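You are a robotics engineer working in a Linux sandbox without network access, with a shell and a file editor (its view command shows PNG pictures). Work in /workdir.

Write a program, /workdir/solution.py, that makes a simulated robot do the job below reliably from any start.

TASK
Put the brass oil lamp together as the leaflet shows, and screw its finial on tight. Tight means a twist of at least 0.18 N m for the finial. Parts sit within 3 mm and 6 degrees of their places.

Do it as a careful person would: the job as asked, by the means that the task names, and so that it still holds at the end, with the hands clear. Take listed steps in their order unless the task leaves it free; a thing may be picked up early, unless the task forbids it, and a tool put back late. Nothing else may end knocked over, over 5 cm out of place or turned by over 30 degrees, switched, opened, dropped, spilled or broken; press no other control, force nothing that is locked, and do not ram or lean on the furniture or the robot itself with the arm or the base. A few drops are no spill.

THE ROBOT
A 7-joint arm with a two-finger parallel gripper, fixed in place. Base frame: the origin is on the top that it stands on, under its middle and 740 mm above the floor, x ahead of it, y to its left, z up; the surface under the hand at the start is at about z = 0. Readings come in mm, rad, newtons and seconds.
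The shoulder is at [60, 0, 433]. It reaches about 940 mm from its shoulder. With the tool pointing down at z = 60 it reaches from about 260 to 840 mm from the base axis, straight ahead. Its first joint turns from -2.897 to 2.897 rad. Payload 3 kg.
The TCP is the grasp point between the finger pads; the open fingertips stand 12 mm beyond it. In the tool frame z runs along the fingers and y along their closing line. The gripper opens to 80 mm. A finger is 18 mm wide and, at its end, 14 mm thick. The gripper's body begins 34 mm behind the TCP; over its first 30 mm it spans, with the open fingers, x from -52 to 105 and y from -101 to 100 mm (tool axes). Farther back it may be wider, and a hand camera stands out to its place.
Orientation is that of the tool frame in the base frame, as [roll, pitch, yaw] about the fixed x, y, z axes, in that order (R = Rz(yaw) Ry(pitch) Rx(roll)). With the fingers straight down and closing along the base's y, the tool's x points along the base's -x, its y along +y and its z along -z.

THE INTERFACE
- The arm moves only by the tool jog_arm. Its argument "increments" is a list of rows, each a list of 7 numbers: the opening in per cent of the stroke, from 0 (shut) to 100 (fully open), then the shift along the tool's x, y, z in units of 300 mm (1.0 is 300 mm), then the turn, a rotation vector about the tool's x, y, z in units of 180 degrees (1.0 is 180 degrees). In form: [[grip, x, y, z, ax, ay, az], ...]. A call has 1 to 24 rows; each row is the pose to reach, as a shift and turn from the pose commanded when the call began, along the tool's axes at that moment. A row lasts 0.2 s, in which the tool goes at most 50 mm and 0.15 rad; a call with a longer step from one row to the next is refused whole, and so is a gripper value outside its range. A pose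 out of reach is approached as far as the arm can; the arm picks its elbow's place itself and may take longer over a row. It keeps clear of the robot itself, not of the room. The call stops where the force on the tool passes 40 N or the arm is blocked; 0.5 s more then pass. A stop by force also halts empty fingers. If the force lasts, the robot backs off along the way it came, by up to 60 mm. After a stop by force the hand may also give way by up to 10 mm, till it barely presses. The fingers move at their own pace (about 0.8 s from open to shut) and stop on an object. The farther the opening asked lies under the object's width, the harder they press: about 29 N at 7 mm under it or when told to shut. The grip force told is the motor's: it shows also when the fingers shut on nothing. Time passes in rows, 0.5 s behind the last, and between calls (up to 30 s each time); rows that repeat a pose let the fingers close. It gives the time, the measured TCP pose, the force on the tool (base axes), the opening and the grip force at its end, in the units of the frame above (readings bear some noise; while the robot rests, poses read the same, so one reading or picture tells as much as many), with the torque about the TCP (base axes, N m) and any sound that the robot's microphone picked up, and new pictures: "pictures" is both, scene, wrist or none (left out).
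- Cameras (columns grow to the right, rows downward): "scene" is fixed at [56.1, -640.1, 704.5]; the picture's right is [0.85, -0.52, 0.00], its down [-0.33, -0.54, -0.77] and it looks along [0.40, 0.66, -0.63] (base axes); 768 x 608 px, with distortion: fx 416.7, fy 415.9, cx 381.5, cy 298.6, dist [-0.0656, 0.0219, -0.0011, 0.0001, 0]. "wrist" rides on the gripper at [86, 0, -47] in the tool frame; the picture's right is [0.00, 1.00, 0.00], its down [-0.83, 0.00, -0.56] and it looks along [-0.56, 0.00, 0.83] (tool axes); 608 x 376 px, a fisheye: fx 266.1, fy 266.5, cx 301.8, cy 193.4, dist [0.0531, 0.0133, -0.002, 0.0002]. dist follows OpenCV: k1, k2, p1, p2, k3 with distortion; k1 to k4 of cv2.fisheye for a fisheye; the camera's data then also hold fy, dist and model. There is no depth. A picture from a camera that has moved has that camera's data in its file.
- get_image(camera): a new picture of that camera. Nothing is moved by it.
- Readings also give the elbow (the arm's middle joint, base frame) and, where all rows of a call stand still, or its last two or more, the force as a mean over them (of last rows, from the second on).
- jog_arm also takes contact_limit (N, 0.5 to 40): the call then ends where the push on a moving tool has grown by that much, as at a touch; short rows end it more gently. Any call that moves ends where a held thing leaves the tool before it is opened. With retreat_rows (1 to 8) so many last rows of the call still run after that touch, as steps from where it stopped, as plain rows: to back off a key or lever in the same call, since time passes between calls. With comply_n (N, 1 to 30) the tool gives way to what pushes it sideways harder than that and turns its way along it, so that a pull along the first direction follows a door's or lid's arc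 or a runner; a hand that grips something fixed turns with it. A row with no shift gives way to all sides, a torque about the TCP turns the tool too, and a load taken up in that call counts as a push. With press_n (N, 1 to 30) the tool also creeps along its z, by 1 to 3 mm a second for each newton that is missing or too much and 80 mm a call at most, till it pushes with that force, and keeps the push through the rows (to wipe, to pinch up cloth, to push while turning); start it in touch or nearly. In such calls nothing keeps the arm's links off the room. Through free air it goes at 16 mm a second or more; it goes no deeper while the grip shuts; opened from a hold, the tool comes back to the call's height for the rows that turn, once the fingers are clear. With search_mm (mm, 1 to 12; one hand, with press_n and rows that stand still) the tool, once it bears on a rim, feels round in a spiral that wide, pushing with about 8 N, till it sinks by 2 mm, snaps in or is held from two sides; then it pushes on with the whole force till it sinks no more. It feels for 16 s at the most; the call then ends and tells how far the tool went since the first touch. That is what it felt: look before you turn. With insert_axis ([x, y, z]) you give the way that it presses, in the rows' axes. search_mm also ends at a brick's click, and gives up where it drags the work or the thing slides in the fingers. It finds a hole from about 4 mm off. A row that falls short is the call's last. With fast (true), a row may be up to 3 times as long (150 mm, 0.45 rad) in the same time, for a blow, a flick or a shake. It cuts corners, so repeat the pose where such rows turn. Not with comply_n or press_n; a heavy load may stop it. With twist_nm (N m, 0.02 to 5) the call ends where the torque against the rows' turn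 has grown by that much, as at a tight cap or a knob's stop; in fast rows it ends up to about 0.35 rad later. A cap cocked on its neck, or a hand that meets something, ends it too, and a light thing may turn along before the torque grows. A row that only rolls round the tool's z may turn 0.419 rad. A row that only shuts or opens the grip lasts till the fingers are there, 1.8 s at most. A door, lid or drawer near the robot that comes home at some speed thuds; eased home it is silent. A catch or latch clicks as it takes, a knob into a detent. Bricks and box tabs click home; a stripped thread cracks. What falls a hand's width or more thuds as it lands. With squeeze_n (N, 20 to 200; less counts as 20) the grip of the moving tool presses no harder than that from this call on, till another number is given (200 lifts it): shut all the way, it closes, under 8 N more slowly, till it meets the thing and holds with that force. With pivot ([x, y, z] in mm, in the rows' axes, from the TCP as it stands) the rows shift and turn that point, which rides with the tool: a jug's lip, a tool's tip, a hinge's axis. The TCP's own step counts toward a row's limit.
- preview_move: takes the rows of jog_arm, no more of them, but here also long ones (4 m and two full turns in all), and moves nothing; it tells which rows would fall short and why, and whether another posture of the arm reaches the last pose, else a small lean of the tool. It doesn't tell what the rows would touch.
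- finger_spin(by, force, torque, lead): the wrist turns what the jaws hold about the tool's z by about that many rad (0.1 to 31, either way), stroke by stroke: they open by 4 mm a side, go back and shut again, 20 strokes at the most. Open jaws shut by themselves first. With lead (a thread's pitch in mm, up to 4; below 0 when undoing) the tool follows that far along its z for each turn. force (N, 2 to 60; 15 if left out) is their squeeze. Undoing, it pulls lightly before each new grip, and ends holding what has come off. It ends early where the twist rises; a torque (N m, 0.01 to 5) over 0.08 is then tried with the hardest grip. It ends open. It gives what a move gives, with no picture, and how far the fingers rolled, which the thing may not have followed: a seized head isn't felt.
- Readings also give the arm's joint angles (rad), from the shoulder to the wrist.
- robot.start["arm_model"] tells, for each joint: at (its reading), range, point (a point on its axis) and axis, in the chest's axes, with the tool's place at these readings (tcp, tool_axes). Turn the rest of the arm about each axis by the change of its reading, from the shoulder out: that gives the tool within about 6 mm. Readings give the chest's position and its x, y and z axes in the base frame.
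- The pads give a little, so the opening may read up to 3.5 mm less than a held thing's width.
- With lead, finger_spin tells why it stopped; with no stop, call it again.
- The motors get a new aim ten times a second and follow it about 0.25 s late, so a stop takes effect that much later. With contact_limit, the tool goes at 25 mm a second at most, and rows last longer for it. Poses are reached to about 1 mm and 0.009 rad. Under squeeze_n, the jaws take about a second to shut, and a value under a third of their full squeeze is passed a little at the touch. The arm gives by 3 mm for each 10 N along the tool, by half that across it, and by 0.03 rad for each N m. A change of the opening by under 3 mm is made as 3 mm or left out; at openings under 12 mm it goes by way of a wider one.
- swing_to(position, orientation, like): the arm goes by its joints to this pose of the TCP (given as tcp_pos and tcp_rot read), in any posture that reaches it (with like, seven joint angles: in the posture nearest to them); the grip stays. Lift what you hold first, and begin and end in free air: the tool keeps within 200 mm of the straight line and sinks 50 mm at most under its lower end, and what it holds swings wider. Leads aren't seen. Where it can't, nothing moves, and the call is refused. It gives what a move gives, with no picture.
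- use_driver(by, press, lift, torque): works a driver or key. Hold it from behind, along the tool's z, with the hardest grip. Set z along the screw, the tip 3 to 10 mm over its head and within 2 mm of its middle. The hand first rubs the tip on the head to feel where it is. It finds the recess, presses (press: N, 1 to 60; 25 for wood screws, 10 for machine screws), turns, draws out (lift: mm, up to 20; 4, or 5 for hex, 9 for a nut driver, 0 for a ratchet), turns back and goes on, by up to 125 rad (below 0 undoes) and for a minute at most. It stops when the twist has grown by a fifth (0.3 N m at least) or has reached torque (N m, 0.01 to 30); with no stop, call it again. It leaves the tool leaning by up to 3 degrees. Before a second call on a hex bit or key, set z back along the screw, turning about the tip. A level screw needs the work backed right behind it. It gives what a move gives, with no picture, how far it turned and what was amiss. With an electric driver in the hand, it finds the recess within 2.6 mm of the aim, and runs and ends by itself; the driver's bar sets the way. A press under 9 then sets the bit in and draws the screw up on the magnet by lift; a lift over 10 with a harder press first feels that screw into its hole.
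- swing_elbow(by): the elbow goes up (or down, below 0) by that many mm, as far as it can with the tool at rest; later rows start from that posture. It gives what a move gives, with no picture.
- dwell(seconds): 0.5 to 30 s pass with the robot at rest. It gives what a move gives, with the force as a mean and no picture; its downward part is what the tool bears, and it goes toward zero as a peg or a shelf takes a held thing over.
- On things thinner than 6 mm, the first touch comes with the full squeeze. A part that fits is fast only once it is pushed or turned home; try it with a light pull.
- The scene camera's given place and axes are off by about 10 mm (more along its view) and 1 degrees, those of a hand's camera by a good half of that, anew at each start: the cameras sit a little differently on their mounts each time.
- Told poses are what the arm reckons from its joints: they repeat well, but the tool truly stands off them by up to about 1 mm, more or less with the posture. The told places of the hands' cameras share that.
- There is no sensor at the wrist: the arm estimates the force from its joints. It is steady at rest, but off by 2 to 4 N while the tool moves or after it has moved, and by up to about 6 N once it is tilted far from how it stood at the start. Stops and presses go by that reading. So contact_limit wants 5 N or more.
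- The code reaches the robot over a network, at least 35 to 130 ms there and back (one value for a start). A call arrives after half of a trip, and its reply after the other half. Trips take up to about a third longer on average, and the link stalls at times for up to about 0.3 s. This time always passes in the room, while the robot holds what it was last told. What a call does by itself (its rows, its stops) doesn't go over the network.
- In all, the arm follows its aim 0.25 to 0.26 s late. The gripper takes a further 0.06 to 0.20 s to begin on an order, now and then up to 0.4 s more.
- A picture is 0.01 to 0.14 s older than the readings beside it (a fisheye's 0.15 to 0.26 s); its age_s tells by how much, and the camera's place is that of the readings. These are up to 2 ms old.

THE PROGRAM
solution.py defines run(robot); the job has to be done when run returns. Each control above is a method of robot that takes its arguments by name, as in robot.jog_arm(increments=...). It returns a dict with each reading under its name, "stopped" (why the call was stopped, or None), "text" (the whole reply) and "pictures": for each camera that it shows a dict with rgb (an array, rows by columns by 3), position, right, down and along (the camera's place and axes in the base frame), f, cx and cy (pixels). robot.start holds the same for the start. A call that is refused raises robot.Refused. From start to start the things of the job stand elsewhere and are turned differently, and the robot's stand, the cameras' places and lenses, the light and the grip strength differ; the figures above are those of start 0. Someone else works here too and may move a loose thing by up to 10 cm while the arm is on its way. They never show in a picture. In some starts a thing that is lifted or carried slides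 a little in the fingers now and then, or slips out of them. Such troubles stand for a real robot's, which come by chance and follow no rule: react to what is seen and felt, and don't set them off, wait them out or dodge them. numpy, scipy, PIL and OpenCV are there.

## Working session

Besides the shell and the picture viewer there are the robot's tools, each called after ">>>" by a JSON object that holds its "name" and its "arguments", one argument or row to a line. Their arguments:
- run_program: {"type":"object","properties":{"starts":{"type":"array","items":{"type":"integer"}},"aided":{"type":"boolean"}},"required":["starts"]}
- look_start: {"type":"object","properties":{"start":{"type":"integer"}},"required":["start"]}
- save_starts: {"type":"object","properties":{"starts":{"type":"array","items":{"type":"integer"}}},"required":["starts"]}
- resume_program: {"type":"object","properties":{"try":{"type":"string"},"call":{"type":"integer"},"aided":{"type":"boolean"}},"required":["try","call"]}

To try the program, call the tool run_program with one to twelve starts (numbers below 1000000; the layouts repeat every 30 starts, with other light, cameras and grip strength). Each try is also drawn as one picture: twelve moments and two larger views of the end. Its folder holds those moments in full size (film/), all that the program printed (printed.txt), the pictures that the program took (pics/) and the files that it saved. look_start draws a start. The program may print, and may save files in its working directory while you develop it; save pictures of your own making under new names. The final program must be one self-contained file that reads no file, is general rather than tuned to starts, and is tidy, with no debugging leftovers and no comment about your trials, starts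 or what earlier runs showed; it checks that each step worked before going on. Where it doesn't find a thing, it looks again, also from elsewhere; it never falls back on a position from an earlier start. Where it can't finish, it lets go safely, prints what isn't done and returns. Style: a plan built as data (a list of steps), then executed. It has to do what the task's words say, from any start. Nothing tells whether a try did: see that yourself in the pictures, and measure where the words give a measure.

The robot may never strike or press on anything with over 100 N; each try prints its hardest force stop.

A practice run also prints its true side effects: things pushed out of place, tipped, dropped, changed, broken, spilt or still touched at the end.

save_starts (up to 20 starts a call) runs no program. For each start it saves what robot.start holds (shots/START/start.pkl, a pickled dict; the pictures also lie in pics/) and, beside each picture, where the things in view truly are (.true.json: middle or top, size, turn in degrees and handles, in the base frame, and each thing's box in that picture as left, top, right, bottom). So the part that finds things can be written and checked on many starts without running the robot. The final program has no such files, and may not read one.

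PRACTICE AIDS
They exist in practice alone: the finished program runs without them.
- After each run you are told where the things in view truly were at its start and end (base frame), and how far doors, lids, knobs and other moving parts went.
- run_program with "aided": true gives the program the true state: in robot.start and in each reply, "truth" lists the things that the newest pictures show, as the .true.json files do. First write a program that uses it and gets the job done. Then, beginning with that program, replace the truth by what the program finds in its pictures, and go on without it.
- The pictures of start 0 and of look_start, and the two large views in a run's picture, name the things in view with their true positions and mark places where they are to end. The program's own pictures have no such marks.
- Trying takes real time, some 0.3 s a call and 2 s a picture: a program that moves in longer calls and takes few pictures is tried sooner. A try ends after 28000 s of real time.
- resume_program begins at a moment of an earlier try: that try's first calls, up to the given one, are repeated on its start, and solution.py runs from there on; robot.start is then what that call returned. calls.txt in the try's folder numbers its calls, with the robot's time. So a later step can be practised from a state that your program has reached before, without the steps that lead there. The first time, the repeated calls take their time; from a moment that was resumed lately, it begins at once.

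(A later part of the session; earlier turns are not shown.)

```bash
cd /workdir && for r in 015 016 017 018; do echo == $r; cut -c1-330 runs/${r}_start13/printed.txt | tail -22; done; ls runs/018_start13; tail -30 exp_base.py | head -5; tail -25 dev_t1.py
```

```text
== 015
open yaw 2.389 [0.22, -0.22, -0.06] 45.3 0.0 35.0 103.0 None
shut yaw 2.389 [0.33, -0.15, -0.12] 26.2 26.2 35.0 103.0 None
[0.22, -0.19, 0.04] None 0 yaw 2.373 [0.31, -0.22, 0.04] 26.4 25.9 34.0 103.0 None
[0.23, -0.23, 0.04] None 1 yaw 2.353 [0.19, -0.32, 0.01] 26.4 26.1 34.0 103.0 None
[0.13, -0.29, 0.2] None 2 yaw 2.330 [0.17, -0.29, 0.06] 26.4 25.3 33.0 103.0 None
[0.1, -0.23, 0.17] None 3 yaw 2.314 [0.13, -0.19, 0.11] 26.4 25.8 32.0 103.0 None
[0.08, -0.21, 0.22] None 4 yaw 2.295 [0.07, -0.24, 0.16] 26.4 25.6 31.0 103.0 None
[0.1, -0.21, 0.23] None 5 yaw 2.272 [0.13, -0.22, 0.15] 26.4 26.1 30.0 103.0 None
[0.12, -0.12, 0.26] None 6 yaw 2.251 [0.15, -0.14, 0.07] 26.4 26.2 30.0 103.0 None
[0.06, -0.16, 0.18] None 7 yaw 2.236 [0.13, -0.08, 0.13] 26.4 26.1 29.0 103.0 None
[0.08, -0.11, 0.07] None 8 yaw 2.215 [0.08, -0.12, 0.03] 26.4 26.3 29.0 103.0 None
open yaw 2.206 [0.08, -0.12, -0.1] 45.3 0.0 29.0 103.0 None
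  options 0 []
no way of reaching it
  options 28 [0.03, 0.03, 0.03]
75 [443.6 111.1 105.1]
  options 26 [0.0, 0.0, 0.0]
120 [460.8 174.6 149.9]
  options 26 [0.0, 0.0, 0.0]
165 [460.  174.3 194.3]
  options 24 [0.0, 0.0, 0.0]
210 [460. 174. 240.]
== 016
yaw 117 0.12 26.6 26.2 27.0 103.0  
yaw 111 -0.06 26.6 26.0 27.0 103.0  
yaw 106 0.05 26.4 26.2 26.0 103.0  
yaw 102 0.14 26.2 25.8 26.0 103.0  
yaw 96 0.21 26.4 25.9 26.0 103.0  
yaw 91 0.23 26.4 25.8 26.0 103.0  
yaw 86 0.1 26.4 26.2 25.0 103.0  
yaw 81 0.19 26.4 26.3 25.0 103.0  
yaw 76 0.19 26.4 25.8 25.0 103.0  
yaw 70 0.01 26.6 25.3 25.0 103.0  
yaw 65 0.04 26.4 25.7 24.0 103.0  
yaw 60 0.01 26.4 26.3 24.0 103.0  
yaw 55 0.11 26.4 25.9 24.0 103.0  
yaw 49 0.0 26.4 25.9 24.0 103.0  
yaw 44 0.0 26.4 26.5 24.0 103.0  
yaw 39 -0.2 26.2 25.6 24.0 103.0  
yaw 35 -0.02 26.4 25.6 24.0 103.0  
yaw 35 0.01 26.4 26.3 24.0 103.0  
yaw 35 -0.06 26.4 26.0 23.0 103.0  
yaw 35 -0.17 45.3 0.0 23.0 103.0  
yaw 35 -0.16 45.3 0.0 23.0 103.0  
yaw 35 -0.07 45.3 0.1 23.0 103.0  
== 017
nm 0.05 step 0.05 turned 0.05 0.01 45.3 0.1 35.0 103.0  stopped in row 3: the torque grew by the amount asked; the commanded p
nm 0.1 step 0.05 turned 0.60 -0.1 45.3 0.0 35.0 103.0  
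nm 0.15 step 0.05 turned 0.60 -0.13 45.3 0.2 35.0 103.0  
nm 0.2 step 0.05 turned 0.13 -0.02 45.3 0.1 35.0 103.0  stopped in row 4: the torque grew by the amount asked; the commanded p
nm 0.25 step 0.05 turned 0.60 -0.07 45.3 0.0 35.0 103.0  
nm 0.2 step 0.05 turned 0.02 -0.21 26.4 25.9 35.0 103.0  stopped in row 2: the torque grew by the amount asked; the commanded p
nm 0.25 step 0.05 turned 0.02 -0.13 26.4 26.5 35.0 103.0  stopped in row 2: the torque grew by the amount asked; the commanded p
nm 0.3 step 0.05 turned 0.33 -0.04 26.4 25.9 33.0 103.0  stopped in row 9: the torque grew by the amount asked; the commanded p
nm 0.35 step 0.05 turned 0.13 -0.12 26.4 25.9 33.0 103.0  stopped in row 4: the torque grew by the amount asked; the commanded p
nm 0.4 step 0.05 turned 0.59 0.13 26.6 26.5 31.0 103.0  
nm 0.5 step 0.05 turned 0.38 0.01 26.4 25.7 30.0 103.0  stopped in row 9: the torque grew by the amount asked; the commanded p
nm 0.6 step 0.05 turned 0.59 0.18 26.6 25.8 27.0 103.0  
nm 0.4 step 0.15 turned 0.52 -0.12 26.4 26.2 27.0 103.0  stopped in row 4: the torque grew by the amount asked; the commanded p
nm 0.5 step 0.15 turned 0.59 0.04 26.6 26.2 26.0 103.0  
nm 0.6 step 0.15 turned 0.59 0.19 26.6 25.8 25.0 103.0  
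['fingers rolled: 3.002', 'strokes: 3']
23.0 102.0
['fingers rolled: 3.002', 'strokes: 2']
20.0 101.0
== 018
0 0.02 0.22 0.04 26.4 34.0 103.0
1 0.08 0.27 0.05 26.2 34.0 103.0
2 0.0 0.27 0.04 26.4 29.0 103.0
3 0.01 -0.03 -0.19 26.6 29.0 103.0
4 -0.25 0.01 -0.04 26.4 29.0 103.0
5 -0.09 0.18 -0.05 26.4 28.0 103.0
6 -0.04 0.09 -0.1 26.4 28.0 103.0
7 -0.11 0.25 0.03 26.4 27.0 103.0
[-1.5, -1.4, 0.2] 26.4
[384.3, 161.2, 220.3] [-3.7, -2.0, 5.3] 26.4 25.6 None
[384.4, 161.2, 220.2] [-6.1, -3.5, 12.2] 26.4 25.9 None
[384.4, 161.3, 220.1] [-5.5, -6.0, 17.4] 26.4 26.3 None
[384.4, 161.9, 216.9] [-7.0, -1.1, 16.0] 26.4 26.4 None
[384.5, 161.9, 216.9] [-10.7, -0.3, 24.8] 26.4 26.0 None
[384.4, 162.0, 216.9] [-1.4, -2.7, 0.3] 26.4 26.4 stopped in row 2: the force on the tool passed its limit at 48 N (the readings are from after the stop); the commanded pose is now the measured one
calls.txt
film
film.png
pics
printed.txt
solution.py
        if s.n>400: raise RuntimeError('too many calls')
        if r.get('pictures'): s.log.append((tag,r))
        return r
    def go(s,to,step=35,tag=None,gap=None,**kw):
        if gap is not None: s.grip=min(100,gap/0.8)

def run(robot):
    j=Job(robot);arm=j.arm;w=j.world
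    try:
        for t,r in pickle.load(open('/workdir/runs/012_start13/log.pkl','rb')): w.note(r['truth'])
        w.loose={};w.stacked=STACK+[FINIAL];arm.opening=45
        P=Pose(w.lamp+[0.4,-0.1,214],arm.pose.R@spin([0,0,-0.3]));arm.line(P)
        for k in range(8):
            arm.set_opening(0,squeeze_n=200);m0=arm.reply['moment'][2];p=arm.pose
            arm.call('jog_arm',increments=arm.rows(p.between(Pose(p.p,p.R@spin([0,0,0.16])),2,0.025)),pictures='none');m1=arm.reply['moment'][2];g=arm.gap
            arm.set_opening(36);m2=arm.reply['moment'][2];w.look('x')
            print(k,m0,m1,m2,g,w.raw['finial']['yaw'],w.raw['lamp foot']['yaw'])
        arm.line(arm.pose.at_height(221));arm.set_opening(0,squeeze_n=200);print(arm.reply['contact_force'],arm.gap)
        for k in range(9):
            arm.call('jog_arm',increments=[[0,0,0,1/300,0,0,0],[0,0,0,2/300,0,0,0]],pictures='none');r=arm.reply;print(r['tcp_pos'],r['contact_force'],r['finger_gap'],r['finger_force'],r['stopped'])
            if r['stopped'] or r['tcp_pos'][2]<211: break
        arm.set_opening(40)
    except (Failure,GiveUp) as e: print('END',e)
```

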